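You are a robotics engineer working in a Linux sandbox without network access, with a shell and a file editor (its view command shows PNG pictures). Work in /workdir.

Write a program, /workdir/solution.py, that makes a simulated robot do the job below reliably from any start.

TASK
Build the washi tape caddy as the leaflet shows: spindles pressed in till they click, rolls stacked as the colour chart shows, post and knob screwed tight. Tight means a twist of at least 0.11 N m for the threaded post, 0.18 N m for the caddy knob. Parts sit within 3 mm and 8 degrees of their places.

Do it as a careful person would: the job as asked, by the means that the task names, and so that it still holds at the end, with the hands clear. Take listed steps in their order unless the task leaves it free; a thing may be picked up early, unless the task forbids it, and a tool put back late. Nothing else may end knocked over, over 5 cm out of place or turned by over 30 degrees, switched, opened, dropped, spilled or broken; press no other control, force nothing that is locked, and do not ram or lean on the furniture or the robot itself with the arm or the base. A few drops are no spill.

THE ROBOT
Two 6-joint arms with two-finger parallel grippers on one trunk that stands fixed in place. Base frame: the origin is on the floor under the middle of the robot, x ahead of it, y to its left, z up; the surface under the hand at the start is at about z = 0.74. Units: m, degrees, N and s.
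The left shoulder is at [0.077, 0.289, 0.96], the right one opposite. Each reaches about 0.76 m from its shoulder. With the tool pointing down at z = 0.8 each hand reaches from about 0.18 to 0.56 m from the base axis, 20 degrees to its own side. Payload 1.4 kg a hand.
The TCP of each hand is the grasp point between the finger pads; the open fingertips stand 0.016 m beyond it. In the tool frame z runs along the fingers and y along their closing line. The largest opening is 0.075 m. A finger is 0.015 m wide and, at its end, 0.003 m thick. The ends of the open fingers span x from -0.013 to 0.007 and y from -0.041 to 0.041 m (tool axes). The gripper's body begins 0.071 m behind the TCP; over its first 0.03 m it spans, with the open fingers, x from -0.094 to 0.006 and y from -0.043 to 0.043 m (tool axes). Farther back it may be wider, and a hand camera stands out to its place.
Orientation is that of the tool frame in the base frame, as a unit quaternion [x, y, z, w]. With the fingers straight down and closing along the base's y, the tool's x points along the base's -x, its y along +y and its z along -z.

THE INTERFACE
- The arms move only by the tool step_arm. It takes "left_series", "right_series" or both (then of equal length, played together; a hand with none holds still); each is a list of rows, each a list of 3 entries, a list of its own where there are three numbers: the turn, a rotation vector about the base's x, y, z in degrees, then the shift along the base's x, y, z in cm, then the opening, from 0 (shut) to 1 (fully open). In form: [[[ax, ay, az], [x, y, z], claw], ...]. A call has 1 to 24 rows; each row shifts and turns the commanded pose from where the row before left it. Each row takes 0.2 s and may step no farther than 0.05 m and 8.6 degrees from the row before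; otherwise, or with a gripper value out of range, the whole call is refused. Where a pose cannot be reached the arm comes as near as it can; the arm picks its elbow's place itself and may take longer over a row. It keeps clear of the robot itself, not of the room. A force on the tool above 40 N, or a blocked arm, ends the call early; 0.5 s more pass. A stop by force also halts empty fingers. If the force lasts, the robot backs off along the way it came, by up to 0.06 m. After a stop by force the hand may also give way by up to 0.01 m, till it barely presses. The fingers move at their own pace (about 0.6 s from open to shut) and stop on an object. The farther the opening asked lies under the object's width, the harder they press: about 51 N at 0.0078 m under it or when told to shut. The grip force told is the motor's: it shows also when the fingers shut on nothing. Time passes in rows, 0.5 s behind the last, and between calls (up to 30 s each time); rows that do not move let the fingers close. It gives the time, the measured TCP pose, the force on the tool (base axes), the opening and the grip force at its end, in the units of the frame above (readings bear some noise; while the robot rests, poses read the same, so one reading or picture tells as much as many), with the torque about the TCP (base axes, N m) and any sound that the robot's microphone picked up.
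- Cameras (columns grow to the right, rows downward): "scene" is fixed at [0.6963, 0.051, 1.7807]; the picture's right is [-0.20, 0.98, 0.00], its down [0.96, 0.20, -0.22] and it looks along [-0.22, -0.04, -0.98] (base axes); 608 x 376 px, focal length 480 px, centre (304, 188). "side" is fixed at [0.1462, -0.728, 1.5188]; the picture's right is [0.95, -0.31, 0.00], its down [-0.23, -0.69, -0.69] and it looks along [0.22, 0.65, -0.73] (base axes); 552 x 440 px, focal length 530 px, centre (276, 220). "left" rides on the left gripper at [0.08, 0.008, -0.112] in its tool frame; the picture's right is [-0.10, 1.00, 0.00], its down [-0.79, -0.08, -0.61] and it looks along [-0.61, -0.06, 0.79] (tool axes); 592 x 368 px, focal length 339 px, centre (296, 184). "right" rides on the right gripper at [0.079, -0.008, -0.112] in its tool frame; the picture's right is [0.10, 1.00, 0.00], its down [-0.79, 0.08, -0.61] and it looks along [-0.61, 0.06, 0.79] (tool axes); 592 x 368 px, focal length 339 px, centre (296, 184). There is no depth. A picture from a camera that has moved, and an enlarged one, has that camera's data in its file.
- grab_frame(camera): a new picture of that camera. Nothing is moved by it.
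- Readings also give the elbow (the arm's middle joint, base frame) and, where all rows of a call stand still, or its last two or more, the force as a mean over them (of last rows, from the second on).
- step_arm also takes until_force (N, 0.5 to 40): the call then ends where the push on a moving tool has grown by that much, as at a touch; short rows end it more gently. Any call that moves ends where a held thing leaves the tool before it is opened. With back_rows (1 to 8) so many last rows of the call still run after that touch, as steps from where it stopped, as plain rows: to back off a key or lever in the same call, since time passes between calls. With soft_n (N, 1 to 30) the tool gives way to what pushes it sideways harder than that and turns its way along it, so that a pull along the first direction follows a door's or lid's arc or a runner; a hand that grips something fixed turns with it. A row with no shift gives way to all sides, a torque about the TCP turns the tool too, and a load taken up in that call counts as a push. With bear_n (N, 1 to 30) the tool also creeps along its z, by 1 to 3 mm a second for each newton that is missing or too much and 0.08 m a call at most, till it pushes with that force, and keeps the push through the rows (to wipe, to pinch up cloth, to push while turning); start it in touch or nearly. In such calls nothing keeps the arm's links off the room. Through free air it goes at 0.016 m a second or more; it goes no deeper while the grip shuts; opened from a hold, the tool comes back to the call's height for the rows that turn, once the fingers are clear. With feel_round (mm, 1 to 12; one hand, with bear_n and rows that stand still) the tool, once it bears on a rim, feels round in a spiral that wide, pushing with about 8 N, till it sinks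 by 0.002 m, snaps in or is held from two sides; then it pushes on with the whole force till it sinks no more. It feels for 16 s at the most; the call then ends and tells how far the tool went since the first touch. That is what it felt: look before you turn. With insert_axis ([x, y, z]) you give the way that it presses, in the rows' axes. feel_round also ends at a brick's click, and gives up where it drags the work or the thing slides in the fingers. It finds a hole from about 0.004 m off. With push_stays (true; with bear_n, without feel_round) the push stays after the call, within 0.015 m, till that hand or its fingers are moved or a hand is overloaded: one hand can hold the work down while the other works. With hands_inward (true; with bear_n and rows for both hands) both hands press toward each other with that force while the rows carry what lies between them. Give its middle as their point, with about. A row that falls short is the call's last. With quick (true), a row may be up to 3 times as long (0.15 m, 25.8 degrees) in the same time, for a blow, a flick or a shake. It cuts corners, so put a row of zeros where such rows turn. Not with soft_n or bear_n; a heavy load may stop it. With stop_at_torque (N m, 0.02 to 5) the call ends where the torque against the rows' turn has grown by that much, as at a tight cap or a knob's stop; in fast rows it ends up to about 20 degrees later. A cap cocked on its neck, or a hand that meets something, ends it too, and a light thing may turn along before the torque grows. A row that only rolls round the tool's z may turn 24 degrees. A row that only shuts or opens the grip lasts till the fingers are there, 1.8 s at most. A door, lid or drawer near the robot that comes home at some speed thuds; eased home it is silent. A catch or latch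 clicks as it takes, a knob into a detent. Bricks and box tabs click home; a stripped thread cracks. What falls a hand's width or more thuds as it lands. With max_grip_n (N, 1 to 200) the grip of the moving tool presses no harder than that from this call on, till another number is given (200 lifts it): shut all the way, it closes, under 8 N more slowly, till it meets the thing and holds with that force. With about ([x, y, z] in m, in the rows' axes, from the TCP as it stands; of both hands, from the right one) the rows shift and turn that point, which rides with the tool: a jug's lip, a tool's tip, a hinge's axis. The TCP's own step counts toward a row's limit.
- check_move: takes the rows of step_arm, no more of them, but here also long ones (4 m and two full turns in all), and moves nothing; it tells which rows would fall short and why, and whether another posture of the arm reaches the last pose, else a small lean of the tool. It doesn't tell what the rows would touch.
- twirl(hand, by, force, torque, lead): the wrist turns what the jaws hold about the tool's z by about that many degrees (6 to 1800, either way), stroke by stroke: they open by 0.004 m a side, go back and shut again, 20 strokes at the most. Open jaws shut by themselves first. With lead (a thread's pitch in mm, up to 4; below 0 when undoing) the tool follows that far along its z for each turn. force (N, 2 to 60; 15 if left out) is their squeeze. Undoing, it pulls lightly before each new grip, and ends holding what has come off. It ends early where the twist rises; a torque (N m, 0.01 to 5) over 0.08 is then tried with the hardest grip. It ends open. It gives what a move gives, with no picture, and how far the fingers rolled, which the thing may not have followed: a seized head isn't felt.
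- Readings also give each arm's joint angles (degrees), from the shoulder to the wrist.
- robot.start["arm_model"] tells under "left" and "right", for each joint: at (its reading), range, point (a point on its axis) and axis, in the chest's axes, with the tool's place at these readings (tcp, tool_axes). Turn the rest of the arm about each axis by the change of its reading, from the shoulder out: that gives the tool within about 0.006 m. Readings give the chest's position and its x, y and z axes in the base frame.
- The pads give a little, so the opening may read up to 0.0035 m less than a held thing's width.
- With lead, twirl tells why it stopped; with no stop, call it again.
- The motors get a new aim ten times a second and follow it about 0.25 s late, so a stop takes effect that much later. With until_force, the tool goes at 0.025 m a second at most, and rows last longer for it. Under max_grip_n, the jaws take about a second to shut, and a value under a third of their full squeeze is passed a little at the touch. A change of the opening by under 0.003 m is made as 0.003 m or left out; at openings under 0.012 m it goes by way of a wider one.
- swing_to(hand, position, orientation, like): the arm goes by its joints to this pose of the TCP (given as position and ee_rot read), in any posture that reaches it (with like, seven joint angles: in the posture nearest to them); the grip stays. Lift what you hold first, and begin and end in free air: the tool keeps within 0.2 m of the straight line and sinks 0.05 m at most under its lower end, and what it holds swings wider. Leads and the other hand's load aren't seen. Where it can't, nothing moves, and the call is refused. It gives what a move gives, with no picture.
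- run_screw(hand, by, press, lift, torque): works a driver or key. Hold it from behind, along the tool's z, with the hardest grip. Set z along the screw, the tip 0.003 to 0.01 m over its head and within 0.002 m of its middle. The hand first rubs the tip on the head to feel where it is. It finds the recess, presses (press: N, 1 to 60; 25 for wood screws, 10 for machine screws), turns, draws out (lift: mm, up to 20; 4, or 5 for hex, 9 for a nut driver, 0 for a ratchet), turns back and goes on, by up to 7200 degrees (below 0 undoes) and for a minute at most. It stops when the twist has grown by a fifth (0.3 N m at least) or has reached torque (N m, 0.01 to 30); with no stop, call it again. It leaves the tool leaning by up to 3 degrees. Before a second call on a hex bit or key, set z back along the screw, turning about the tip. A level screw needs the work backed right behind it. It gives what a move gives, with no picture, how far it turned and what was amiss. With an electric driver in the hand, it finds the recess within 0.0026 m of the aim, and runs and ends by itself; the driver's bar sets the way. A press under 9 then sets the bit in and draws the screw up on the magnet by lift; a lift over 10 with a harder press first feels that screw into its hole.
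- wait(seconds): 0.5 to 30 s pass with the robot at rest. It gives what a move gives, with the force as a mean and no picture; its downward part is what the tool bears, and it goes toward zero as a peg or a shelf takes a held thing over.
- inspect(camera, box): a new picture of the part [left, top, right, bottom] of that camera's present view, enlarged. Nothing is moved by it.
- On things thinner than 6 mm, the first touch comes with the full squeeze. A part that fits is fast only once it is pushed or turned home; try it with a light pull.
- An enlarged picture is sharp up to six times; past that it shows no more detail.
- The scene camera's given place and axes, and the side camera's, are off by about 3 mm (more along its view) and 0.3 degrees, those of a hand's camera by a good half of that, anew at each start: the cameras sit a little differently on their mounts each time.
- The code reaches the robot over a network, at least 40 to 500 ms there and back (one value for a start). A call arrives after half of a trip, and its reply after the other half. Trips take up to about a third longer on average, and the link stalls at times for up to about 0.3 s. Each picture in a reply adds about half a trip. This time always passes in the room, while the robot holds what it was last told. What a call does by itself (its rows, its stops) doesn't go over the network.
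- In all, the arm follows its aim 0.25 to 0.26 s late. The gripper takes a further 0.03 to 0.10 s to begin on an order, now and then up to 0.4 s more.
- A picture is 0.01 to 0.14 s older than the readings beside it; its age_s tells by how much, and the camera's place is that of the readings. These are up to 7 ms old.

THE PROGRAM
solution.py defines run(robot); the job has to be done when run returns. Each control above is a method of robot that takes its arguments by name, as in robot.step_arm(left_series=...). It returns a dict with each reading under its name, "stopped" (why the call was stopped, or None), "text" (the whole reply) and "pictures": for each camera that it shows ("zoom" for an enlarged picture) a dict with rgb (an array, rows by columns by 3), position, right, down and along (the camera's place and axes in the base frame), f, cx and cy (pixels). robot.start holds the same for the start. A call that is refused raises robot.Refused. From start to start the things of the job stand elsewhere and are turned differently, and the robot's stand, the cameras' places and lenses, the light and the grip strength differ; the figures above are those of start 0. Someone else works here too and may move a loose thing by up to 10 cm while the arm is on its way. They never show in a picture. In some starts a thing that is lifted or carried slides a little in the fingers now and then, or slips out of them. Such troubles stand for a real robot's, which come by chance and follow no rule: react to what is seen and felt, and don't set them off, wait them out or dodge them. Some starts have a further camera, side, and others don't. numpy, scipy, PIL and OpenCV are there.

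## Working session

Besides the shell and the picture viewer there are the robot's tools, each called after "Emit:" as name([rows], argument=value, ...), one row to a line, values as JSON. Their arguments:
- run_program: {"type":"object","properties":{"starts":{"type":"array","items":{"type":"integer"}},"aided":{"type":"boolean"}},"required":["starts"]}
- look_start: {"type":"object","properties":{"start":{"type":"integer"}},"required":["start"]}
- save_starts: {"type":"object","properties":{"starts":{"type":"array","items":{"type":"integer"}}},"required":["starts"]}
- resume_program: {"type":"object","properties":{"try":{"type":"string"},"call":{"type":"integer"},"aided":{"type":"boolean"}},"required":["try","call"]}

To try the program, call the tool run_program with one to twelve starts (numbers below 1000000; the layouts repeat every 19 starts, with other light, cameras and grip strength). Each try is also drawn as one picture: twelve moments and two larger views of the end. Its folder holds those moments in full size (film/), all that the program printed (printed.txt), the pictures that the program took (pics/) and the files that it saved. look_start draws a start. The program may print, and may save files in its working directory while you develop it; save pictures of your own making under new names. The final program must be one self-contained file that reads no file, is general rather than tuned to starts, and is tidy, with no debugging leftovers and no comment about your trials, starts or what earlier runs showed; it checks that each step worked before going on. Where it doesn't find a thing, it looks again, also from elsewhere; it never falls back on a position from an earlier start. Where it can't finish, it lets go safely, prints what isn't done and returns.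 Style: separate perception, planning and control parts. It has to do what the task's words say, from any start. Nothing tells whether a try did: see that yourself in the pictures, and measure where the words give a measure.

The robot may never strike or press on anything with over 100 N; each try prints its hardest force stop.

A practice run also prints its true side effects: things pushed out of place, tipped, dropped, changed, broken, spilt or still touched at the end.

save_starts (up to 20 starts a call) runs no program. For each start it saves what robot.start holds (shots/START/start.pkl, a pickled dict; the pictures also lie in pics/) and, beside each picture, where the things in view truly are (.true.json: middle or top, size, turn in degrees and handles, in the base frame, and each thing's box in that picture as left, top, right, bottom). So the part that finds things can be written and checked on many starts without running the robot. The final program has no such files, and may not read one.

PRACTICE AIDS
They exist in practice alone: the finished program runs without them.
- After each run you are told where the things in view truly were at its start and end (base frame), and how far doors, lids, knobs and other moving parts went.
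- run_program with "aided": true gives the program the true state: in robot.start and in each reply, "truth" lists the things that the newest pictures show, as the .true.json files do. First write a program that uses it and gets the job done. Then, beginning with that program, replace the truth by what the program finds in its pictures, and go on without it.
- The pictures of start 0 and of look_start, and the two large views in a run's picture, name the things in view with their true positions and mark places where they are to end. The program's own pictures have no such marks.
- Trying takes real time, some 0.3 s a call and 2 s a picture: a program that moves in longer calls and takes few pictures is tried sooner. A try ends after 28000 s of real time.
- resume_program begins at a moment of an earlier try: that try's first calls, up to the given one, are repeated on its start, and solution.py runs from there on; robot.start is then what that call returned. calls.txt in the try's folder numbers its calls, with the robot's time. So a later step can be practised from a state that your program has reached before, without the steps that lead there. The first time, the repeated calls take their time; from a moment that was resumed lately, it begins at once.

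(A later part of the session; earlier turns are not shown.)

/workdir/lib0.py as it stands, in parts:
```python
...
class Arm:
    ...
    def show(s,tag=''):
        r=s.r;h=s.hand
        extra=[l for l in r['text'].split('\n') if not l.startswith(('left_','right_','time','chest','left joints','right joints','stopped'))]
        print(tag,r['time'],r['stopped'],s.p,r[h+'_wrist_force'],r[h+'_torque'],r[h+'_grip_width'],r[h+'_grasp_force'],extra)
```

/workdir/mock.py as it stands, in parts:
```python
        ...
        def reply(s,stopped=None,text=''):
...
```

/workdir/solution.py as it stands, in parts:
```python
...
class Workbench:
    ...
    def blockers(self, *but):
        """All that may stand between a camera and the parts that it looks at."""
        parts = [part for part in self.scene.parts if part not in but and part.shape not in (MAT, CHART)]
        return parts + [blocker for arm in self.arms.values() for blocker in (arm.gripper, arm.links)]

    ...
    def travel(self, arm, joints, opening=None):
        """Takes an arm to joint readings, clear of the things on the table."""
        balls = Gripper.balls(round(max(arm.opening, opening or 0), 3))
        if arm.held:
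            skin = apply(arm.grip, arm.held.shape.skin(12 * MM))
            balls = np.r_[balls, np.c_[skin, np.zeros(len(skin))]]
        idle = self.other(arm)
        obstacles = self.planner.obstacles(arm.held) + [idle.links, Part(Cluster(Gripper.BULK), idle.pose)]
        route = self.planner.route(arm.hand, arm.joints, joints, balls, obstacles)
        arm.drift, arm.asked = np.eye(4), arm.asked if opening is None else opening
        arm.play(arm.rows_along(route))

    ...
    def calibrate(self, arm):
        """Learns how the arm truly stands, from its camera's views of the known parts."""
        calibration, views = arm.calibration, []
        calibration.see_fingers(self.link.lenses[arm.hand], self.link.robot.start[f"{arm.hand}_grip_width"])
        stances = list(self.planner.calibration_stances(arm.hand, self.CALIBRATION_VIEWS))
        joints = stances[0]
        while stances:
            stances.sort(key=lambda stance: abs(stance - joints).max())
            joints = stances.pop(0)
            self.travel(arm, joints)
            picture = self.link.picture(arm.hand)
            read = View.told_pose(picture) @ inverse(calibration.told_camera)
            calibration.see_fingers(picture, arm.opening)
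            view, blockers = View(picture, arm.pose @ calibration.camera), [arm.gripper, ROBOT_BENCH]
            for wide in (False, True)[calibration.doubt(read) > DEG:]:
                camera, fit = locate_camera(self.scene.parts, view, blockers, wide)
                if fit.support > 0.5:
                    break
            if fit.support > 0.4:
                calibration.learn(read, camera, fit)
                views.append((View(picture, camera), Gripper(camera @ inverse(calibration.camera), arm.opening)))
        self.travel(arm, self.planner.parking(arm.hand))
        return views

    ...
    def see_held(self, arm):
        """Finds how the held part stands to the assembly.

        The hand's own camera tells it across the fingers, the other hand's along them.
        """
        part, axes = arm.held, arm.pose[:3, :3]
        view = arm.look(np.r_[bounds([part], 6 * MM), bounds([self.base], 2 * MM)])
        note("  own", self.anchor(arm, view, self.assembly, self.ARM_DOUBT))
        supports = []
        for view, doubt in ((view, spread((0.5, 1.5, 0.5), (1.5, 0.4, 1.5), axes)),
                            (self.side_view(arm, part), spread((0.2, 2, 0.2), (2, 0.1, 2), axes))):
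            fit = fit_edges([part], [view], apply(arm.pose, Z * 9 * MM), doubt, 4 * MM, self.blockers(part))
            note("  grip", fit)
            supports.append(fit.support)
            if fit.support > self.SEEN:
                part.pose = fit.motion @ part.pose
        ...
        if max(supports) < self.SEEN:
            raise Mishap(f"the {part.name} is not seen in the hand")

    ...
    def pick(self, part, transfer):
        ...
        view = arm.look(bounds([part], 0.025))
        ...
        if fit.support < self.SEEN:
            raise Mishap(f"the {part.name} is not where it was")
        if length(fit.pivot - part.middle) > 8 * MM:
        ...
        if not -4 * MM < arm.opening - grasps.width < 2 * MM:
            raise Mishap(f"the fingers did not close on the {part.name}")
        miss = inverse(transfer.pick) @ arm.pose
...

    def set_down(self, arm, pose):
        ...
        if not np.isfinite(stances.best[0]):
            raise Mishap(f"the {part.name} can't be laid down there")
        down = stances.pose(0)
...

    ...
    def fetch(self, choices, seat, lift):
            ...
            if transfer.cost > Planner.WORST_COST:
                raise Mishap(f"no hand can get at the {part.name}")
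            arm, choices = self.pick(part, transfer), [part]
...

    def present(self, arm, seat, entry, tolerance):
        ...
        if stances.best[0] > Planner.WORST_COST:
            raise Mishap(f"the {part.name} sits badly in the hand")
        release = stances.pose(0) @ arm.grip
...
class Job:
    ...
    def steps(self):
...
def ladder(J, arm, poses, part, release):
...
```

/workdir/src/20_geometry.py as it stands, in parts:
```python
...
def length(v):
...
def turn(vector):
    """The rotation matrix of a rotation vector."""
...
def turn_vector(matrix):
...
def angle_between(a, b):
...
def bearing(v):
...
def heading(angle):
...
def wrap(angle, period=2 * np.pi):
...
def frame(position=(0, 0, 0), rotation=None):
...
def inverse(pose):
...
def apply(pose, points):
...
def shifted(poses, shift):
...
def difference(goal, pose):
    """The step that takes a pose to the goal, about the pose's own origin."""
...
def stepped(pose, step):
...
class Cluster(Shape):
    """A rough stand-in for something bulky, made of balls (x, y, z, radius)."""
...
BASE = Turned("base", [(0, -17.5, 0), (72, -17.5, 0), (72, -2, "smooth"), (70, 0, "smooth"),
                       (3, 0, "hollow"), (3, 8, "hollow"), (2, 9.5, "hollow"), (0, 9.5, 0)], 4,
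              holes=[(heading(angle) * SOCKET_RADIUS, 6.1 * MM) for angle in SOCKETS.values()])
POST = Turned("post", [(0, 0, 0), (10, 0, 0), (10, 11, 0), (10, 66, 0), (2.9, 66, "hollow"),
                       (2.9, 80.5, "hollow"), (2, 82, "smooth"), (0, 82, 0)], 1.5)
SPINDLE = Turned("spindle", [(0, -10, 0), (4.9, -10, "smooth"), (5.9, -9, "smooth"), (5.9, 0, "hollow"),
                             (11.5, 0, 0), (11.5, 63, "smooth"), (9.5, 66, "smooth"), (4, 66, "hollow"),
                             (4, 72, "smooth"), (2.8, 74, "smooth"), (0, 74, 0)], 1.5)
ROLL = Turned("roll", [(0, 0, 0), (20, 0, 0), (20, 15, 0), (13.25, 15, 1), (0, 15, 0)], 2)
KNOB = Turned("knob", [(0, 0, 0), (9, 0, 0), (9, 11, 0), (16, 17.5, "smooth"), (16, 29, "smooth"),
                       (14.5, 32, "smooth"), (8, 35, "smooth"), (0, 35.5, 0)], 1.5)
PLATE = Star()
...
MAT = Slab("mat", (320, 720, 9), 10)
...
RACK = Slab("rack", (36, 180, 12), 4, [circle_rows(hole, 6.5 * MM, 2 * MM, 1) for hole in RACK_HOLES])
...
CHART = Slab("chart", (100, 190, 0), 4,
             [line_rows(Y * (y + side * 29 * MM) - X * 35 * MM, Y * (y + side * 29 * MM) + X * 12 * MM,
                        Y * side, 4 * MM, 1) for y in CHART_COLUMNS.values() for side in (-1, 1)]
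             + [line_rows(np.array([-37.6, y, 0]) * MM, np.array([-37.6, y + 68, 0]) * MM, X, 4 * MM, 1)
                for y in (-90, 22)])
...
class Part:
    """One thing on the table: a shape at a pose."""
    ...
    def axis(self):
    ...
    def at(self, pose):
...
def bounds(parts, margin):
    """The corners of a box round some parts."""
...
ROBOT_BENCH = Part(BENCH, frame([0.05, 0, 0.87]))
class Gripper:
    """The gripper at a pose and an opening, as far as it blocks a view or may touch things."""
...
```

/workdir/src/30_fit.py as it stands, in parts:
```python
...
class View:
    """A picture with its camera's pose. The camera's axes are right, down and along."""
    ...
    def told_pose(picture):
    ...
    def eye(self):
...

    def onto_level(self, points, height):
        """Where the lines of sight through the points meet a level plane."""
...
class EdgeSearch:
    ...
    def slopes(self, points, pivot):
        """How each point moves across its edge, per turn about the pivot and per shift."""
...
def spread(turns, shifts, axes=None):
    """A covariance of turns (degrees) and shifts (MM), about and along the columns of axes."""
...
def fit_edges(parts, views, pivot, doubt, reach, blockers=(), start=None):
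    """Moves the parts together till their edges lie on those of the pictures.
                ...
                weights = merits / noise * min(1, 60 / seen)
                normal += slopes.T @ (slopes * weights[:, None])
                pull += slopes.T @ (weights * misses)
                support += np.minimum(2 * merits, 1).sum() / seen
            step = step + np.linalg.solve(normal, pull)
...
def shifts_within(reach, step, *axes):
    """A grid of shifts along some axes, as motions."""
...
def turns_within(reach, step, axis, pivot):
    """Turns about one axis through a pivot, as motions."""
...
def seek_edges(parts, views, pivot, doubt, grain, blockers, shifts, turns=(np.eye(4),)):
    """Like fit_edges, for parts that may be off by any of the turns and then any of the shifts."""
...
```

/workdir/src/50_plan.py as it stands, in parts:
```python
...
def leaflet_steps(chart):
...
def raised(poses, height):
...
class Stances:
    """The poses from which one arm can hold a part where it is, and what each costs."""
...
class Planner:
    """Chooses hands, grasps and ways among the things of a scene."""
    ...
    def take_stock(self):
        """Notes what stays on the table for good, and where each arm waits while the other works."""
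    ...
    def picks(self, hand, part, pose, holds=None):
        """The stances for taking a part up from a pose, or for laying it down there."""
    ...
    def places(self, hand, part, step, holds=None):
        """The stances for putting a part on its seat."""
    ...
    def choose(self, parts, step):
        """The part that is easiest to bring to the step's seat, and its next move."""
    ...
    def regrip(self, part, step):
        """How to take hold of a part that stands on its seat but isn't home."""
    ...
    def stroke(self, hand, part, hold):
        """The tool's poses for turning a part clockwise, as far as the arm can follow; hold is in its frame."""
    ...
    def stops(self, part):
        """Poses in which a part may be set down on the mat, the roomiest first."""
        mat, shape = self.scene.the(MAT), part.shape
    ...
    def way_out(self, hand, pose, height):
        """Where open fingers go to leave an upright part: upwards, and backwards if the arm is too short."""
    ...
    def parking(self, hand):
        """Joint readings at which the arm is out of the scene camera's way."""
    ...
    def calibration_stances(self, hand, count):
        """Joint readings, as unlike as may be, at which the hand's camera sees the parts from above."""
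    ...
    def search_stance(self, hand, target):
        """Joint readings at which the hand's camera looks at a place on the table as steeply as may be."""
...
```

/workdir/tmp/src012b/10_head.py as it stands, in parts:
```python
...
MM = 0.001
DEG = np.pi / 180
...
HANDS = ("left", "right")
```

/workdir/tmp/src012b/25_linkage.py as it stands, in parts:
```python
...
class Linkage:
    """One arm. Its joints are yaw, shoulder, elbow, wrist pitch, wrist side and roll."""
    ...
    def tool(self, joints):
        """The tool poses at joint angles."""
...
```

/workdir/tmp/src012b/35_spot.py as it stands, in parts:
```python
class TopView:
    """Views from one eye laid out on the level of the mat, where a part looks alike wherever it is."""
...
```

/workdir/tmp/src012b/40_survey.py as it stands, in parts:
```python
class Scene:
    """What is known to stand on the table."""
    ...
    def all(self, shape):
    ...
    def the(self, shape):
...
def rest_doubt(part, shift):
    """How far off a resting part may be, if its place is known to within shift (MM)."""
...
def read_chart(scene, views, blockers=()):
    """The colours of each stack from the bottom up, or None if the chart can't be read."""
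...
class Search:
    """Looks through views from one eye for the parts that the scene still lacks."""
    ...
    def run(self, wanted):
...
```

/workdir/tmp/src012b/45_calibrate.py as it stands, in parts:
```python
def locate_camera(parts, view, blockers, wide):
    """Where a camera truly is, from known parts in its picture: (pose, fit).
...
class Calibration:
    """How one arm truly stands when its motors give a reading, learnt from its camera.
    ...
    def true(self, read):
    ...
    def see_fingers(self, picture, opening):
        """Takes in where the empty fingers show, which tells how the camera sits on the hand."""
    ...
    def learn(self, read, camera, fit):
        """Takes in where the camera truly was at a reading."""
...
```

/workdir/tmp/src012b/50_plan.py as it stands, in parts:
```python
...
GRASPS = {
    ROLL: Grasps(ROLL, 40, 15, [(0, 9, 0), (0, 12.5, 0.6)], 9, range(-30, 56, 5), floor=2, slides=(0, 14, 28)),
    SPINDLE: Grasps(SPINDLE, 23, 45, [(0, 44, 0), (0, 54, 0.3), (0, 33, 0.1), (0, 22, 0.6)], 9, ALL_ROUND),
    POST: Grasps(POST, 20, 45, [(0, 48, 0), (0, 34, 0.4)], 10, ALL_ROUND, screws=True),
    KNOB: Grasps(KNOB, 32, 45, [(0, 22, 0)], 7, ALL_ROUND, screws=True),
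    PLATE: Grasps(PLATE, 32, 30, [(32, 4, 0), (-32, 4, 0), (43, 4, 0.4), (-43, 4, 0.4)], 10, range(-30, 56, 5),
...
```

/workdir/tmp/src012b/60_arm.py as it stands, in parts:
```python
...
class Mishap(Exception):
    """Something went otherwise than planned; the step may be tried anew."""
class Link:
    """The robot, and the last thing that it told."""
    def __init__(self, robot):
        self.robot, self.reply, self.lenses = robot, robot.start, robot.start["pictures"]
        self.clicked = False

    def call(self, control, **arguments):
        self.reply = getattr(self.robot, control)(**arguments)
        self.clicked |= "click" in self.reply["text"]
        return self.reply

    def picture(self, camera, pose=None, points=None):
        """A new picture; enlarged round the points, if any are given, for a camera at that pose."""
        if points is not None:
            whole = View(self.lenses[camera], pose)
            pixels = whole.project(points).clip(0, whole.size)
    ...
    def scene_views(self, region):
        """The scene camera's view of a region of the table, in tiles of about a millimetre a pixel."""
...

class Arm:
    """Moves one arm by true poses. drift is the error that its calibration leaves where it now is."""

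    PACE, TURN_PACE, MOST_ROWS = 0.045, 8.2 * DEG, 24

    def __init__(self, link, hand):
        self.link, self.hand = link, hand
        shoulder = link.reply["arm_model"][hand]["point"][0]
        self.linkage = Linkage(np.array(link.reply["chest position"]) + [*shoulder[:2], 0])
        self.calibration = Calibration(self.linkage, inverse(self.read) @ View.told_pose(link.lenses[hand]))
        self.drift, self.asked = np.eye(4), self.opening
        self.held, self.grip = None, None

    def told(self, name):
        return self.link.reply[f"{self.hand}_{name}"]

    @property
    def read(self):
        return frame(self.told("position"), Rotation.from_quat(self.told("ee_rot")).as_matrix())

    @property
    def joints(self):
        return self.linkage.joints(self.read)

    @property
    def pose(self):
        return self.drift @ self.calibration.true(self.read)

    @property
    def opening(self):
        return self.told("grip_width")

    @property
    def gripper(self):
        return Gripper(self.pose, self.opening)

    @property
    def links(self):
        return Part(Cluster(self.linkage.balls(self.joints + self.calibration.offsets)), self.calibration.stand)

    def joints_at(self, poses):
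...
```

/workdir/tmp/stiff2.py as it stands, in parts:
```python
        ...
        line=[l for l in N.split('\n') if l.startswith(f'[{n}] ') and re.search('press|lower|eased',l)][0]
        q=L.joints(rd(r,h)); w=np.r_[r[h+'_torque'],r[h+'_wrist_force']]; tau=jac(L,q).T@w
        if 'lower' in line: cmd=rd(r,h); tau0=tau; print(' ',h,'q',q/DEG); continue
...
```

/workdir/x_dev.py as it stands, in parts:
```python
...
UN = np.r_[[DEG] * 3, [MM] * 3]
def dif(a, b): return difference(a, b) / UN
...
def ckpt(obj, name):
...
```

```bash
cd /workdir && python3 - <<'E'
p='src/30_fit.py'; s=open(p).read()
old='''                normal += slopes.T @ (slopes * weights[:, None])
                pull += slopes.T @ (weights * misses)
'''
new='''                insight = slopes.T @ (slopes * weights[:, None])
                trust = np.linalg.inv(np.eye(6) + insight @ search.view.slop(pivot)) if len(sights) > 1 else np.eye(6)
                normal += trust @ insight
                pull += trust @ slopes.T @ (weights * misses)
'''
assert old in s; s=s.replace(old,new)
old='''    def onto_level(self, points, height):'''
new='''    def slop(self, place):
        """By how much this view may differ from another camera's about a place: most of all in distance."""
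        sight = np.r_[0, 0, 0, place - self.eye]
        return spread(0.15, 0.15) + 0.015 ** 2 * np.outer(sight, sight)

    def onto_level(self, points, height):'''
s=s.replace(old,new,1)
open(p,'w').write(s)

p='src/60_arm.py'; s=open(p).read()
s=s.replace('''        self.clicked = False

    def call(self, control, **arguments):
        self.reply = getattr(self.robot, control)(**arguments)
        self.clicked |= "click" in self.reply["text"]
        return self.reply
''','''        self.clicked = False

    def step_arm(self, **arguments):
        """Plays rows, and tells why they ended early, if they did."""
        try:
            self.reply = self.robot.step_arm(**arguments)
        except self.robot.Refused as refusal:
            return str(refusal)
        self.clicked |= any(sound in str(self.reply.get("heard")) for sound in ("click", "snap"))
        return self.reply["stopped"] or ("out of reach" if "out of reach" in self.reply["text"] else None)
''')
s=s[:s.index('class Arm:')]+'''class Arm:
    """Moves one arm by true poses.

    drift is the error that its calibration leaves where it now is. The joints are soft: to stand
    at the readings that are wanted they aim beyond them by lag, and farther still to press.
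    While it holds a part, grip is that part's pose in the tool's frame.
    """

    PACE, TURN_PACE, MOST_ROWS = 0.045, 8.2 * DEG, 24

    def __init__(self, link, hand):
        self.link, self.hand = link, hand
        shoulder = link.reply["arm_model"][hand]["point"][0]
        self.linkage = Linkage(np.array(link.reply["chest position"]) + [*shoulder[:2], 0])
        self.calibration = Calibration(self.linkage, inverse(self.read) @ View.told_pose(link.lenses[hand]))
        self.drift, self.anchored = np.eye(4), False
        self.wanted, self.aim, self.lag = self.joints, self.joints, np.zeros(6)
        self.rows, self.asked = [], self.opening
        self.held, self.grip, self.planned_hold = None, None, None

    def told(self, name):
        return self.link.reply[f"{self.hand}_{name}"]

    @property
    def read(self):
        return frame(self.told("position"), Rotation.from_quat(self.told("ee_rot")).as_matrix())

    @property
    def joints(self):
        return self.linkage.joints(self.read)

    @property
    def pose(self):
        return self.drift @ self.calibration.true(self.read)

    @property
    def opening(self):
        return self.told("grip_width")

    @property
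    def gripper(self):
        return Gripper(self.pose, self.opening)

    @property
    def links(self):
        return Part(Cluster(self.linkage.balls(self.joints + self.calibration.offsets)), self.calibration.stand)

    def spans(self, shape):
        """Whether the fingers stand as they do round that shape."""
        return -4.5 * MM < self.opening - GRASPS[shape].width < 2 * MM

    def joints_at(self, poses):
        joints = self.calibration.joints(inverse(self.drift) @ poses)
        if np.isnan(joints).any():
            raise Mishap(f"the {self.hand} arm is too short")
        return joints

    def look(self, points=None):
        """A view through the hand's camera, enlarged round the points."""
        picture = self.link.picture(self.hand, self.pose @ self.calibration.camera, points)
        return View(picture, self.pose @ self.calibration.camera)

    def path(self, *goals):
        """Joint readings that go straight from pose to pose."""
        poses = [self.drift @ self.calibration.true(self.linkage.tool(self.wanted))]
        for goal in goals:
            step, last = difference(goal, poses[-1]), poses[-1]
            poses += [stepped(last, share * step) for share in np.linspace(0.2, 1, 5)]
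        return self.joints_at(np.array(poses))

    def queue(self, step=np.zeros(6)):
        """Adds a row to those that will be played next; with no step it is a pause."""
        claw = float(np.clip(self.asked / Gripper.FULL_OPENING, 0, 1))
        self.rows.append([(step[:3] / DEG).tolist(), (step[3:] * 100).tolist(), claw])

    def lead(self, joints, pace=PACE, push=0.0, ease=0.25, turn_pace=TURN_PACE):
        """Queues rows along a path of joint readings, slower at its ends, that press down with push (N)."""
        aims = joints + self.lag + self.linkage.wind_up(joints, push)
        aims[:, 3:] = aims[:, 3:].clip(Linkage.LOWEST[3:] + 0.3 * DEG, Linkage.HIGHEST[3:] - 0.3 * DEG)
        aims = np.r_[[self.aim], aims]
        poses = self.linkage.tool(aims)
        turns = Rotation.from_matrix(poses[1:, :3, :3] @ np.swapaxes(poses[:-1, :3, :3], 1, 2)).magnitude()
        shifts = np.linalg.norm(np.diff(poses[:, :3, 3], axis=0), axis=1)
        effort = np.r_[0, np.cumsum(np.maximum(shifts / pace, turns / turn_pace) + 1e-9)]
        share = np.linspace(0, 1, 2 + int((1 + ease) * effort[-1]))
        share -= ease * np.sin(2 * np.pi * share) / (2 * np.pi)
        poses = self.linkage.tool(np.transpose([np.interp(share * effort[-1], effort, joint) for joint in aims.T]))
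        for last, pose in zip(poses, poses[1:]):
            self.queue(difference(pose, last))
        self.wanted, self.aim = joints[-1], aims[-1]

    def play(self, **options):
        """Plays the queued rows, and tells why they ended early, if they did."""
        rows, self.rows, stopped = self.rows, [], None
        while rows and not stopped:
            stopped = self.link.step_arm(**{f"{self.hand}_series": rows[:self.MOST_ROWS]}, **options)
            rows = rows[self.MOST_ROWS:]
        if stopped:
            self.wanted = self.aim = self.joints
        if self.held:
            self.held.pose = self.pose @ self.grip
        return stopped

    def finish(self, **options):
        """Plays the queued rows to their end."""
        self.queue()
        stopped = self.play(**options)
        if stopped:
            raise Mishap(f"the {self.hand} arm was stopped: {stopped}")
        if self.held and not self.spans(self.held.shape):
            raise Mishap(f"the {self.held.name} has slipped out")

    def follow(self, joints, pace=PACE):
        """Goes along a path of joint readings that ends in free air."""
        self.lead(joints, pace)
        self.finish()
        self.wanted, self.lag = self.joints, self.aim - self.joints

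    def move(self, *goals, pace=PACE):
        """Goes straight from pose to pose, and ends in free air."""
        self.follow(self.path(*goals), pace)

    def bear(self, *goals, pace=0.008, push=0.0):
        """Goes straight from pose to pose, and may end in touch."""
        self.lead(self.path(*goals), pace, push)
        self.finish()

    def settle(self, goal, tolerance):
        """Makes up what the soft joints leave a move short of its goal."""
        for _ in range(3):
            miss = difference(goal, self.pose)
            if length(miss[3:]) < tolerance and length(miss[:3]) * 0.05 < tolerance:
                break
            if miss[5] < -8 * MM:
                raise Mishap(f"the {self.hand} hand has met something")
            self.move(stepped(self.pose, 0.8 * miss))

    def open(self, width):
        self.asked, self.held = width, None
        self.queue()
        self.play()

    def shut(self, squeeze):
        self.asked = 0.0
        self.queue()
        self.finish(max_grip_n=squeeze)


'''
open(p,'w').write(s)
E
cat > src/70_work.py <<'E'
class Workbench:
    """Both arms and what they know of the table: moves them about and looks at the work."""

    CALIBRATION_VIEWS = 7
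    SEEN, CLEAR = 0.4, 0.62
    SEARCH_TARGETS = [(0.62, 0.05), (0.62, 0.36), (0.3, 0.42), (0.27, 0.1)]

    def __init__(self, robot):
        self.link, self.scene, self.assembly, self.phantoms = Link(robot), Scene(), [], []
        self.arms = {hand: Arm(self.link, hand) for hand in HANDS}
        self.planner = Planner(self.scene, {hand: arm.calibration for hand, arm in self.arms.items()})

    def other(self, arm):
        return self.arms[HANDS[arm.hand == HANDS[0]]]

    @property
    def base(self):
        return self.assembly[0]

    def loose(self, step):
        """The parts on the table that would do for a step."""
        return [part for part in self.scene.all(step.shape) if part not in self.assembly and part.colour == step.colour]

    def blockers(self, *but):
        """All that may stand between a camera and the parts that it looks at."""
        return [part for part in self.scene.parts if part not in but and part.shape not in (MAT, CHART)] + self.own_parts()

    def own_parts(self):
        return [blocker for arm in self.arms.values() for blocker in (arm.gripper, arm.links)]

    # ---- Getting about

    def travel(self, arm, joints, opening=None):
        """Takes an arm to joint readings, clear of the things on the table."""
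        balls = Gripper.balls(round(max(arm.opening, opening or 0), 3))
        if arm.held:
            skin = apply(arm.grip, arm.held.shape.skin(12 * MM))
            balls = np.r_[balls, np.c_[skin, np.zeros(len(skin))]]
        idle = self.other(arm)
        obstacles = self.planner.obstacles(arm.held) + [idle.links, Part(Cluster(Gripper.BULK), idle.pose)]
        route = self.planner.route(arm.hand, arm.joints, joints, balls, obstacles)
        arm.drift, arm.anchored, arm.lag = np.eye(4), False, arm.lag / 2
        arm.asked = arm.asked if opening is None else opening
        arm.follow(route)

    def rest(self, arm, joints):
        if length(joints - arm.joints) > 5 * DEG:
            self.travel(arm, joints)

    def post_lookout(self, arm):
        self.rest(arm, self.planner.lookouts[arm.hand])

    def travel_to(self, arm, pose, opening=None):
        """Takes a hand to a pose, once the other one is out of its way."""
        self.post_lookout(self.other(arm))
        arm.drift = np.eye(4)
        self.travel(arm, arm.joints_at(pose), opening)

    def park(self):
        for arm in sorted(self.arms.values(), key=lambda arm: abs(arm.pose[1, 3])):
            self.rest(arm, self.planner.parking(arm.hand))

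    # ---- Looking over the table

    def survey(self, wanted):
        """Searches the scene camera's view for the parts that are not known."""
        self.park()
        views = self.link.scene_views(Search.WORKSPACE)
        Search(self.scene, views, self.own_parts(), phantoms=self.phantoms).run(wanted)
        return views

    def overview(self, arm, joints):
        """A hand's view of the table from a stance, or None. The known parts in it calibrate the arm."""
        calibration = arm.calibration
        try:
            self.travel(arm, joints)
        except Mishap:
            return None
        picture = self.link.picture(arm.hand)
        read = View.told_pose(picture) @ inverse(calibration.told_camera)
        calibration.see_fingers(picture, arm.opening)
        view = View(picture, arm.pose @ calibration.camera)
        for wide in (False, True)[calibration.doubt(read) > DEG:]:
            camera, fit = locate_camera(self.scene.parts, view, [arm.gripper, ROBOT_BENCH], wide)
            if fit.support > 0.5:
                break
        if fit.support > self.SEEN:
            calibration.learn(read, camera, fit)
            view.pose = camera
        elif calibration.doubt(read) > DEG:
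            return None
        return view, Gripper(view.pose @ inverse(calibration.camera), arm.opening)

    def calibrate(self, arm):
        """Learns how the arm truly stands; gives the overviews that it took for that."""
        arm.calibration.see_fingers(self.link.lenses[arm.hand], self.link.robot.start[f"{arm.hand}_grip_width"])
        stances, overviews = list(self.planner.calibration_stances(arm.hand, self.CALIBRATION_VIEWS)), []
        joints = stances[0]
        while stances:
            stances.sort(key=lambda stance: abs(stance - joints).max())
            joints = stances.pop(0)
            overviews.append(self.overview(arm, joints))
        self.travel(arm, self.planner.parking(arm.hand))
        return [overview for overview in overviews if overview]

    def search_closely(self, wanted):
        """Goes over the table with the hands' cameras till the wanted parts are found."""
        for arm in self.arms.values():
            self.park()
            for x, y in self.SEARCH_TARGETS:
                if Search.lacks(self.scene, wanted):
                    target = np.array([x, y * np.sign(arm.linkage.origin[1]), TopView.LEVEL])
                    overview = self.overview(arm, self.planner.search_stance(arm.hand, target))
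                    if overview:
                        Search.within_sight(self.scene, *overview).run(wanted)

    # ---- Looking at the assembly

    def follow_assembly(self, view, shift, spin):
        """Finds the base, which is loose, within a shift and a spin of where it was."""
        centre = self.base.pose[:3, 3]
        fit = seek_edges(self.assembly, [view], centre, spread([0.02, 0.02, 3], [3, 3, 0.05]), 2 * MM,
                         self.blockers(*self.assembly), shifts_within(shift, 3 * MM, X, Y), turns_within(spin, 4 * DEG, Z, centre))
        note("  follow", fit)
        if fit.support > self.SEEN:
            moved = fit.motion @ self.base.pose
            motion = frame(np.r_[moved[:2, 3], centre[2]], turn(Z * bearing(moved[:3, 0]))) @ inverse(self.base.pose)
            for part in self.assembly:
                part.pose = motion @ part.pose
        return fit.support > self.SEEN

    def find_assembly(self):
        """Looks for the base in the scene camera, with the arms out of the way."""
        self.park()
        for shift in (0.03, 0.12):
            view = View(self.link.picture("scene", None, bounds(self.assembly, shift)))
            if self.follow_assembly(view, shift, 56 * DEG):
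                return
        raise Mishap("the base is not found")

    def anchor(self, arm, view):
        """Corrects an arm's drift, and its view, by the sight of the assembly."""
        centre, doubt = self.base.pose[:3, 3], spread([0.4, 0.4, 1.5], 3)
        blockers = self.blockers(*self.assembly)
        fit = fit_edges(self.assembly, [view], centre, doubt, 7 * MM, blockers)
        if fit.support < self.CLEAR:
            wide = seek_edges(self.assembly, [view], centre, doubt, 2 * MM, blockers,
                              shifts_within(12 * MM, 3 * MM, X, Y, Z), turns_within(4 * DEG, 4 * DEG, Z, centre))
            fit = max(fit, wide, key=lambda fit: fit.merit)
        note("  anchor", arm.hand, fit)
        arm.anchored = fit.support > self.SEEN
        if arm.anchored:
            arm.drift, view.pose = inverse(fit.motion) @ arm.drift, inverse(fit.motion) @ view.pose
            if arm.held:
                arm.held.pose = arm.pose @ arm.grip
        return arm.anchored

    def watch(self, watcher, parts=(), spin=12 * DEG):
        """The idle hand's view of some parts at the assembly, or None if it doesn't show the base.

        Once the hand is anchored, its views tell how the base moves.
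        """
        view = watcher.look(np.r_[bounds([*parts, *self.assembly], 15 * MM)])
        seen = self.follow_assembly(view, 12 * MM, spin) if watcher.anchored else self.anchor(watcher, view)
        return view if seen else None

    def both_views(self, arm, part):
        """The views of a part at the assembly through the other hand's camera and through the hand's own."""
        side = self.watch(self.other(arm), [part])
        own = arm.look(np.r_[bounds([part], 10 * MM), bounds([self.base], 2 * MM)])
        if not self.anchor(arm, own) and side is None:
            raise Mishap("the base is not where it was")
        return [own] if side is None else [own, side]

    def see_held(self, arm):
        """Finds how the held part stands to the assembly; it may have slid or turned between the pads."""
        part, views = arm.held, self.both_views(arm, arm.held)
        axes, pads = arm.pose[:3, :3], apply(arm.pose, Z * 9 * MM)
        fit = seek_edges([part], views, pads, spread((0.5, 1.5, 0.5), (1.5, 0.7, 1.5), axes), MM, self.blockers(part),
                         shifts_within(16 * MM, 1.5 * MM, axes[:, 0], axes[:, 2]), turns_within(21 * DEG, 3 * DEG, axes[:, 1], pads))
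        note("  held", fit)
        if fit.support < self.SEEN:
            raise Mishap(f"the {part.name} is not seen in the hand")
        part.pose = fit.motion @ part.pose
        arm.grip = inverse(arm.pose) @ part.pose

    def see_seated(self, part, step, views):
        """How far above its seat a part stands; infinite if it is not seen there."""
        seat, middle = self.base.pose @ step.seat, step.entries[0] / 2
        yaw = bearing(seat[:3, 0]) if part.shape is PLATE else bearing(part.pose[:3, 0])
        guess = part.at(frame(seat[:3, 3] + Z * middle, turn(Z * yaw)))
        play = {ROLL: 1.5, PLATE: 0.6}.get(part.shape, 0.25)
        shifts = shifts_within(middle + 2 * MM, 0.75 * MM, Z)[:, None] @ shifts_within(play * MM, 1.4 * MM, X, Y)
        fit = seek_edges([guess], views, guess.middle, spread(play, (play, play, 1.5)), 0.8 * MM, self.blockers(part),
                         shifts.reshape(-1, 4, 4))
        note("  seated", fit, (apply(fit.motion, guess.pose[:3, 3]) - seat[:3, 3]) / MM)
        if fit.support < self.SEEN:
            return np.inf
        part.pose = fit.motion @ guess.pose
        return part.pose[2, 3] - seat[2, 3]


class Handling:
    """What the hands do with a part: take it up, bring it to its seat and make it fast."""

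    ARM_DOUBT = spread(0.4, 2.5)
    PECKS, PECK_DEPTH, PECK_RISE = 12, 5.5 * MM, 3.5 * MM
    TORQUES = {POST: 0.2, KNOB: 0.3}
    STROKES = 32

    def __init__(self, bench):
        self.bench, self.planner = bench, bench.planner
        self.handled = None

    # ---- Picking up and setting down

    def grasp(self, part, transfer, lift=Planner.PICK_LIFT):
        """Closes a hand on a part; None if the part is not quite where the transfer expects it."""
        bench, grasps = self.bench, GRASPS[part.shape]
        arm, self.handled = bench.arms[transfer.hand], part
        if transfer.cost > Planner.WORST_COST:
            raise Mishap(f"no hand can get at the {part.name}")
        bench.travel_to(arm, raised(transfer.pick, lift), grasps.width + 2 * Planner.PICK_MARGIN)
        view, blockers = arm.look(bounds([part], 0.035)), bench.blockers(part)
        doubt = self.ARM_DOUBT + rest_doubt(part, 1.5)
        fit = fit_edges([part], [view], part.middle, doubt, 7 * MM, blockers)
        if fit.support < bench.CLEAR or abs(part.axis[2]) < 0.5:
            spin = 24 * DEG * (abs(part.axis[2]) < 0.5 or part.shape is PLATE)
            wide = seek_edges([part], [view], part.middle, doubt, 1.5 * MM, blockers,
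                              shifts_within(24 * MM, 2 * MM, X, Y), turns_within(spin, 4 * DEG, Z, part.middle))
            fit = max(fit, wide, key=lambda fit: fit.merit)
        note("pick", part.name, arm.hand, transfer.cost, fit)
        if fit.support < bench.SEEN:
            bench.phantoms.append(part.at(part.pose))
            raise Mishap(f"the {part.name} is not where it was")
        if length(fit.pivot - part.middle) > 8 * MM or length(turn_vector(fit.motion[:3, :3])) > 8 * DEG:
            part.pose = fit.motion @ part.pose
            return None
        arm.drift = inverse(fit.motion) @ arm.drift
        arm.move(raised(transfer.pick, 0.7 * lift), raised(transfer.pick, 0.5 * MM), pace=0.015)
        arm.settle(transfer.pick, 1.2 * MM)
        arm.shut(grasps.squeeze)
        note("shut", arm.opening, arm.told("grasp_force"), dif(arm.pose, transfer.pick))
        if not arm.spans(part.shape):
            raise Mishap(f"the fingers did not close on the {part.name}")
        miss, arm.planned_hold = inverse(transfer.pick) @ arm.pose, inverse(part.pose) @ transfer.pick
        arm.held, arm.grip = part, frame(-miss[:3, 3] * [1, 0, 1]) @ inverse(arm.planned_hold)
        return arm

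    def fetch(self, step):
        """Takes up the handiest part for a step, in a grasp that suits its seat; by way of the mat if need be."""
        choices = self.bench.loose(step)
        if not choices:
            raise Mishap(f"the {step.name} is not found")
        for _ in range(6):
            part, transfer = self.planner.choose(choices, step)
            arm, choices = self.grasp(part, transfer), [part]
            if arm:
                arm.move(raised(arm.pose, Planner.PICK_LIFT), pace=0.02)
                if transfer.stop is None:
                    return arm
                self.set_down(arm, [transfer.stop])
        raise Mishap(f"the {step.name} could not be taken up")

    def set_down(self, arm, stops):
        """Lays the held part on the mat, in the first of some poses that the hand can bring it to."""
        part, hold = arm.held, inverse(arm.grip)[None]
        options = ((self.planner.picks(arm.hand, part, stop, hold), stop) for stop in stops)
        best = None
        for stances, stop in options:
            if best is None or stances.best[0] < best[0].best[0]:
                best = stances, stop
            if stances.best[0] < Stances.EASY:
                break
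        if best is None or best[0].best[0] > Planner.WORST_COST:
            raise Mishap(f"the {part.name} can't be laid down")
        down, stop = best[0].pose(0), best[1]
        note("set down", part.name, stop[:3, 3], best[0].best[0])
        self.bench.travel_to(arm, raised(down, 30 * MM))
        arm.move(raised(down, 12 * MM), pace=0.015)
        arm.bear(raised(down, -3 * MM))
        self.let_go(arm, raised(down, Planner.PICK_LIFT), Planner.PICK_MARGIN)
        part.pose = stop

    def let_go(self, arm, retreat, margin):
        arm.open(GRASPS[arm.held.shape].width + 2 * margin)
        arm.move(retreat, pace=0.02)

    # ---- Bringing a part to its seat

    def present(self, arm, step):
        """Carries the held part to above its seat; gives the pose on the base at which it is to be let go."""
        bench, part = self.bench, arm.held
        if bench.watch(bench.other(arm)) is None:
            raise Mishap("the base is not where it was")
        for _ in range(3):
            grip = arm.grip
            stances = self.planner.places(arm.hand, part, step, inverse(grip)[None])
            note("place", stances.best[0], "lean", angle_between(stances.pose(0)[:3, 2], -Z) / DEG)
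            if stances.best[0] > Planner.WORST_COST:
                break
            release = inverse(bench.base.pose) @ stances.pose(0) @ grip
            bench.travel_to(arm, self.over(step, release, step.lift) @ inverse(grip))
            bench.see_held(arm)
            slid = difference(arm.grip, grip)
            if length(slid[:3]) < 5 * DEG and length(slid[3:]) < 7 * MM:
                return release
        raise Mishap(f"the {part.name} sits badly in the hand")

    def over(self, step, release, height):
        """The pose of a part at a height over its seat."""
        return self.bench.base.pose @ raised(release, step.seat[2, 3] + height - release[2, 3])

    def engage(self, arm, step, release):
        """Sets the held part onto its peg or into its hole.

        It is lowered a little way; where it is stopped short it is lifted, set right by what
        the cameras show, and tried again. After some misses the tries go round the likeliest place.
        """
        bench, part = self.bench, arm.held
        entries, bias, pecks = list(step.entries), np.zeros(3), 0
        for _ in range(self.PECKS + 6):
            aside = 1.1 * step.play * heading(pecks * 137 * DEG) * (pecks > 2 and pecks % 3 > 0)
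            above, below = (shifted(self.over(step, release, entries[0] + rise), aside - bias) @ inverse(arm.grip)
                            for rise in (self.PECK_RISE, -self.PECK_DEPTH))
            miss = difference(self.over(step, release, entries[0] + self.PECK_RISE), part.pose)
            if length(miss[3:]) > 9 * step.play or length(miss[3:5]) > 3.5 * step.play:
                note("align", miss / UN)
                arm.move(raised(above, max(-miss[5], 0)), above, pace=0.012) if miss[5] < 0 else arm.move(raised(arm.pose, miss[5]), above, pace=0.012)
                bench.see_held(arm)
                continue
            arm.lead(arm.path(raised(arm.pose, miss[5]) if miss[5] > 0 else raised(above, -miss[5]), above), 0.01)
            arm.queue()
            arm.bear(below, pace=0.003)
            bench.see_held(arm)
            error = difference(part.pose, self.over(step, release, entries[0]))
            note("peck", pecks, "before", miss / UN, "after", error / UN, "aside", aside[:2] / MM, arm.told("wrist_force"))
            if error[5] > -2 * MM:
                bias += 0.5 * np.r_[error[3:5] - aside[:2], 0]
                pecks += 1
            else:
                entries.pop(0)
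                if not entries:
                    step.part = part
                    return
            if pecks == self.PECKS:
                break
        raise Mishap(f"the {part.name} does not go on")

    # ---- Making it fast

    def slide_home(self, arm, step, release):
        """Lowers a roll or the plate as far as the fingers have room, and lets it go."""
        part = arm.held
        down, up = (self.over(step, release, height) @ inverse(arm.grip)
                    for height in (release[2, 3] - step.seat[2, 3] - 0.5 * MM, step.clear + 12 * MM))
        arm.bear(down, pace=0.01)
        note("slid", dif(arm.pose, down), arm.told("wrist_force"))
        if arm.pose[2, 3] > down[2, 3] + 8 * MM:
            arm.bear(arm.pose)
        self.let_go(arm, up, Planner.PLACE_MARGIN)
        step.fastened = True

    def press_home(self, arm, step, release):
        """Presses a spindle down, harder and harder, till it clicks."""
        link = self.bench.link
        home = raised(arm.pose, (self.bench.base.pose @ step.seat)[2, 3] - arm.held.pose[2, 3])
        link.clicked = False
        for push in (10, 15, 20, 25, 30):
            if not link.clicked and length(arm.told("wrist_force")) < 31:
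                arm.bear(home, push=push, pace=0.012)
                note("press", push, dif(arm.pose, home), arm.told("wrist_force"), arm.told("torque"))
        arm.bear(home, pace=0.02)
        note("eased", dif(arm.pose, home), arm.told("wrist_force"))
        self.let_go(arm, self.planner.way_out(arm.hand, home, 35 * MM), Planner.PICK_MARGIN)
        step.fastened = True

    def screw_home(self, arm, step, release):
        """Turns the post or the knob stroke by stroke, till it has twice held against the torque.

        The hand presses down while it turns, so that the loose base doesn't turn along.
        """
        bench, part, grasps = self.bench, arm.held, GRASPS[step.shape]
        upright = self.over(step, release, 1.5 * MM)
        arc = shifted(self.planner.stroke(arm.hand, part.at(upright), arm.planned_hold), -upright[:3, 3])
        note("stroke", len(arc) * 4)
        arm.held, holds = None, 0
        for _ in range(self.STROKES):
            poses = shifted(arc, self.over(step, release, 1.5 * MM)[:3, 3])
            self.turn_back(arm, poses, grasps.width)
            view = bench.watch(bench.other(arm), [part], 56 * DEG)
            height = bench.see_seated(part, step, [view]) if view else np.inf
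            if holds and MM < height < np.inf:
                holds = 0
            if holds == 2:
                break
            poses = shifted(arc, self.over(step, release, 1.5 * MM)[:3, 3])
            holds += self.turn_on(arm, poses, step.shape, holds > 0)
        else:
            raise Mishap(f"the {part.name} does not get tight")
        ladder(self, arm, step, release, arc)
        arm.move(self.planner.way_out(arm.hand, arm.pose, 40 * MM), pace=0.02)
        step.fastened = True

    def turn_back(self, arm, poses, width):
        """Eases the press, opens the fingers and goes back to the start of the stroke."""
        here = int(np.argmin([length(difference(pose, arm.pose)[:3]) for pose in poses]))
        arm.lead(arm.wanted[None], 0.02)
        arm.queue()
        arm.asked = width + 2 * Planner.PICK_MARGIN
        arm.queue()
        arm.lead(arm.path(*poses[here::-1]), ease=0.1)
        arm.finish()

    def turn_on(self, arm, poses, shape, slowly):
        """Grips, presses and turns through one stroke; tells whether the torque has stopped it."""
        joints, grasps = arm.joints_at(poses), GRASPS[shape]
        arm.lead(joints[:1])
        arm.shut(grasps.squeeze)
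        if not arm.spans(shape):
            raise Mishap(f"the fingers did not close on the {shape.name}")
        push, start, width = (12 if slowly else 8), arm.pose, arm.opening
        arm.lead(joints[:1], 0.015, push)
        arm.lead(joints, push=push, ease=0.1, turn_pace=2.5 * DEG if slowly else Arm.TURN_PACE)
        stopped = arm.play(stop_at_torque=self.TORQUES[shape])
        note("turned", dif(arm.pose, start)[2], dif(arm.pose, poses[int(np.argmin([length(difference(pose, arm.pose)[:3]) for pose in poses]))]), width, arm.opening, arm.told("wrist_force"), arm.told("torque"))
        if stopped and "torque" not in stopped:
            raise Mishap(f"the {arm.hand} arm was stopped: {stopped}")
        return bool(stopped)


def note(*words):
    pass


E
cat > src/80_job.py <<'E'
class Job:
    """Goes through the steps of the leaflet, and puts right what goes wrong."""

    ATTEMPTS = 7
    HOME = {POST: 1.0 * MM, SPINDLE: 1.0 * MM, ROLL: 2.5 * MM, PLATE: 2.0 * MM, KNOB: 1.3 * MM}

    def __init__(self, robot):
        self.bench = Workbench(robot)
        self.hands, self.steps = Handling(self.bench), []

    def prepare(self):
        """Finds the parts, reads the chart and calibrates the arms."""
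        bench, scene = self.bench, self.bench.scene
        chart = None
        for _ in range(3):
            if chart is None or not scene.all(BASE):
                views = bench.survey(Search.USUAL)
                chart = read_chart(scene, views, bench.own_parts()) if scene.all(CHART) else None
        if not scene.all(BASE):
            raise Mishap("the base is not found")
        base = scene.the(BASE)
        base.pose = frame(base.pose[:3, 3], turn(Z * wrap(bearing(base.pose[:3, 0]), 120 * DEG)))
        bench.assembly = [base]
        bench.planner.take_stock()
        note("parts", len(scene.parts), chart)
        for arm in bench.arms.values():
            for view, gripper in bench.calibrate(arm):
                if Search.lacks(scene, Search.USUAL):
                    Search.within_sight(scene, view, gripper).run(Search.USUAL)
                if chart is None and scene.all(CHART):
                    chart = read_chart(scene, [view], [gripper])
            note("calibration", len(arm.calibration.sightings), arm.calibration.offsets / DEG, len(scene.parts))
        bench.search_closely(Search.USUAL)
        bench.planner.take_stock()
        if chart is None:
            raise Mishap("the colour chart can't be read")
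        self.steps = leaflet_steps(chart)

    def work(self):
        while self.steps:
            step = self.steps[0]
            for attempt in range(self.ATTEMPTS):
                try:
                    note("STEP", step.name, self.bench.link.reply["time"])
                    if attempt:
                        self.recover(step)
                    self.perform(step)
                    break
                except Mishap as mishap:
                    note("MISHAP", mishap)
                    trouble = mishap
            else:
                raise trouble
            self.bench.assembly.append(step.part)
            self.steps.pop(0)
            ckpt(self, len(self.bench.assembly) - 1)

    def perform(self, step):
        """Does a step, or what is left of it, and checks that the part is home."""
        bench, hands = self.bench, self.hands
        if step.part is None:
            arm = hands.fetch(step)
            try:
                release = hands.present(arm, step)
                hands.engage(arm, step, release)
            except Mishap:
                if arm.spans(step.shape):
                    step.shunned.append((arm.hand, arm.planned_hold))
                raise
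        else:
            seat = bench.base.pose @ step.seat
            if step.part.pose[2, 3] - seat[2, 3] < self.HOME[step.shape] and (step.fastened or not GRASPS[step.shape].push):
                return
            arm = hands.grasp(step.part, bench.planner.regrip(step.part, step), step.lift + 10 * MM)
            if arm is None:
                raise Mishap(f"the {step.name} has moved")
            release = inverse(bench.base.pose) @ step.part.pose
            release[:3, 3] = step.seat[:3, 3]
        make_fast = {POST: hands.screw_home, KNOB: hands.screw_home, SPINDLE: hands.press_home}
        make_fast.get(step.shape, hands.slide_home)(arm, step, release)
        step.part.pose = hands.over(step, release, 0)
        if not bench.see_seated(step.part, step, bench.both_views(arm, step.part)) < self.HOME[step.shape]:
            raise Mishap(f"the {step.name} is not seen to be home")

    def empty_hands(self, step):
        """Lets go of what is on its seat, lays down what else is held, and lifts the hands clear."""
        bench = self.bench
        for arm in bench.arms.values():
            arm.rows = []
            if arm.held is None or arm.held is step.part or not arm.spans(arm.held.shape):
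                if arm.asked == 0:
                    arm.lead(arm.wanted[None])
                    arm.queue()
                    arm.open(min(max(arm.opening, GRASPS[step.shape].width) + 8 * MM, Gripper.FULL_OPENING))
            rise = bench.base.pose[2, 3] + 0.12 - arm.pose[2, 3]
            if arm.held:
                rise = min(rise + 0.03, 25 * MM)
            if rise > 5 * MM:
                arm.move(bench.planner.way_out(arm.hand, arm.pose, rise), pace=0.012)
            if arm.held:
                self.hands.set_down(arm, bench.planner.stops(arm.held))

    def recover(self, step):
        """Frees the hands, and finds out anew where the base and the loose parts are."""
        bench, scene = self.bench, self.bench.scene
        self.empty_hands(step)
        known = [part for part in scene.parts if part not in bench.assembly and part.shape is not MAT]
        scene.parts = [part for part in scene.parts if part not in known or part.shape in (CHART, RACK)]
        scene.parts += [part for part in known if part not in scene.parts and part is not self.hands.handled]
        bench.find_assembly()
        if step.part and self.on_seat(step):
            return
        others = [part for part in scene.parts if part in known]
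        scene.parts = [part for part in scene.parts if part not in others]
        bench.survey(Search.USUAL)
        search = [kind for kind in Search.USUAL + Search.FALLEN if kind[0] is step.shape]
        Search.restore(scene, others)
        if Search.lacks(scene, search):
            bench.survey(search)
        if Search.lacks(scene, search) and not self.on_seat(step):
            bench.search_closely(search)

    def on_seat(self, step):
        """Looks from both sides whether the step's part stands on its seat, and notes it if so."""
        bench = self.bench
        part = Part(step.shape, bench.base.pose @ step.seat, step.colour)
        for arm in bench.arms.values():
            bench.post_lookout(arm)
        views = [bench.watch(arm, [part.at(raised(part.pose, step.entries[0]))]) for arm in bench.arms.values()]
        views = [view for view in views if view]
        if views and np.isfinite(bench.see_seated(part, step, views)):
            bench.scene.parts.append(part)
            step.part = self.hands.handled = part
        else:
            step.part, step.fastened = None, False
        return step.part is not None


E
```

```text
(no output)
```

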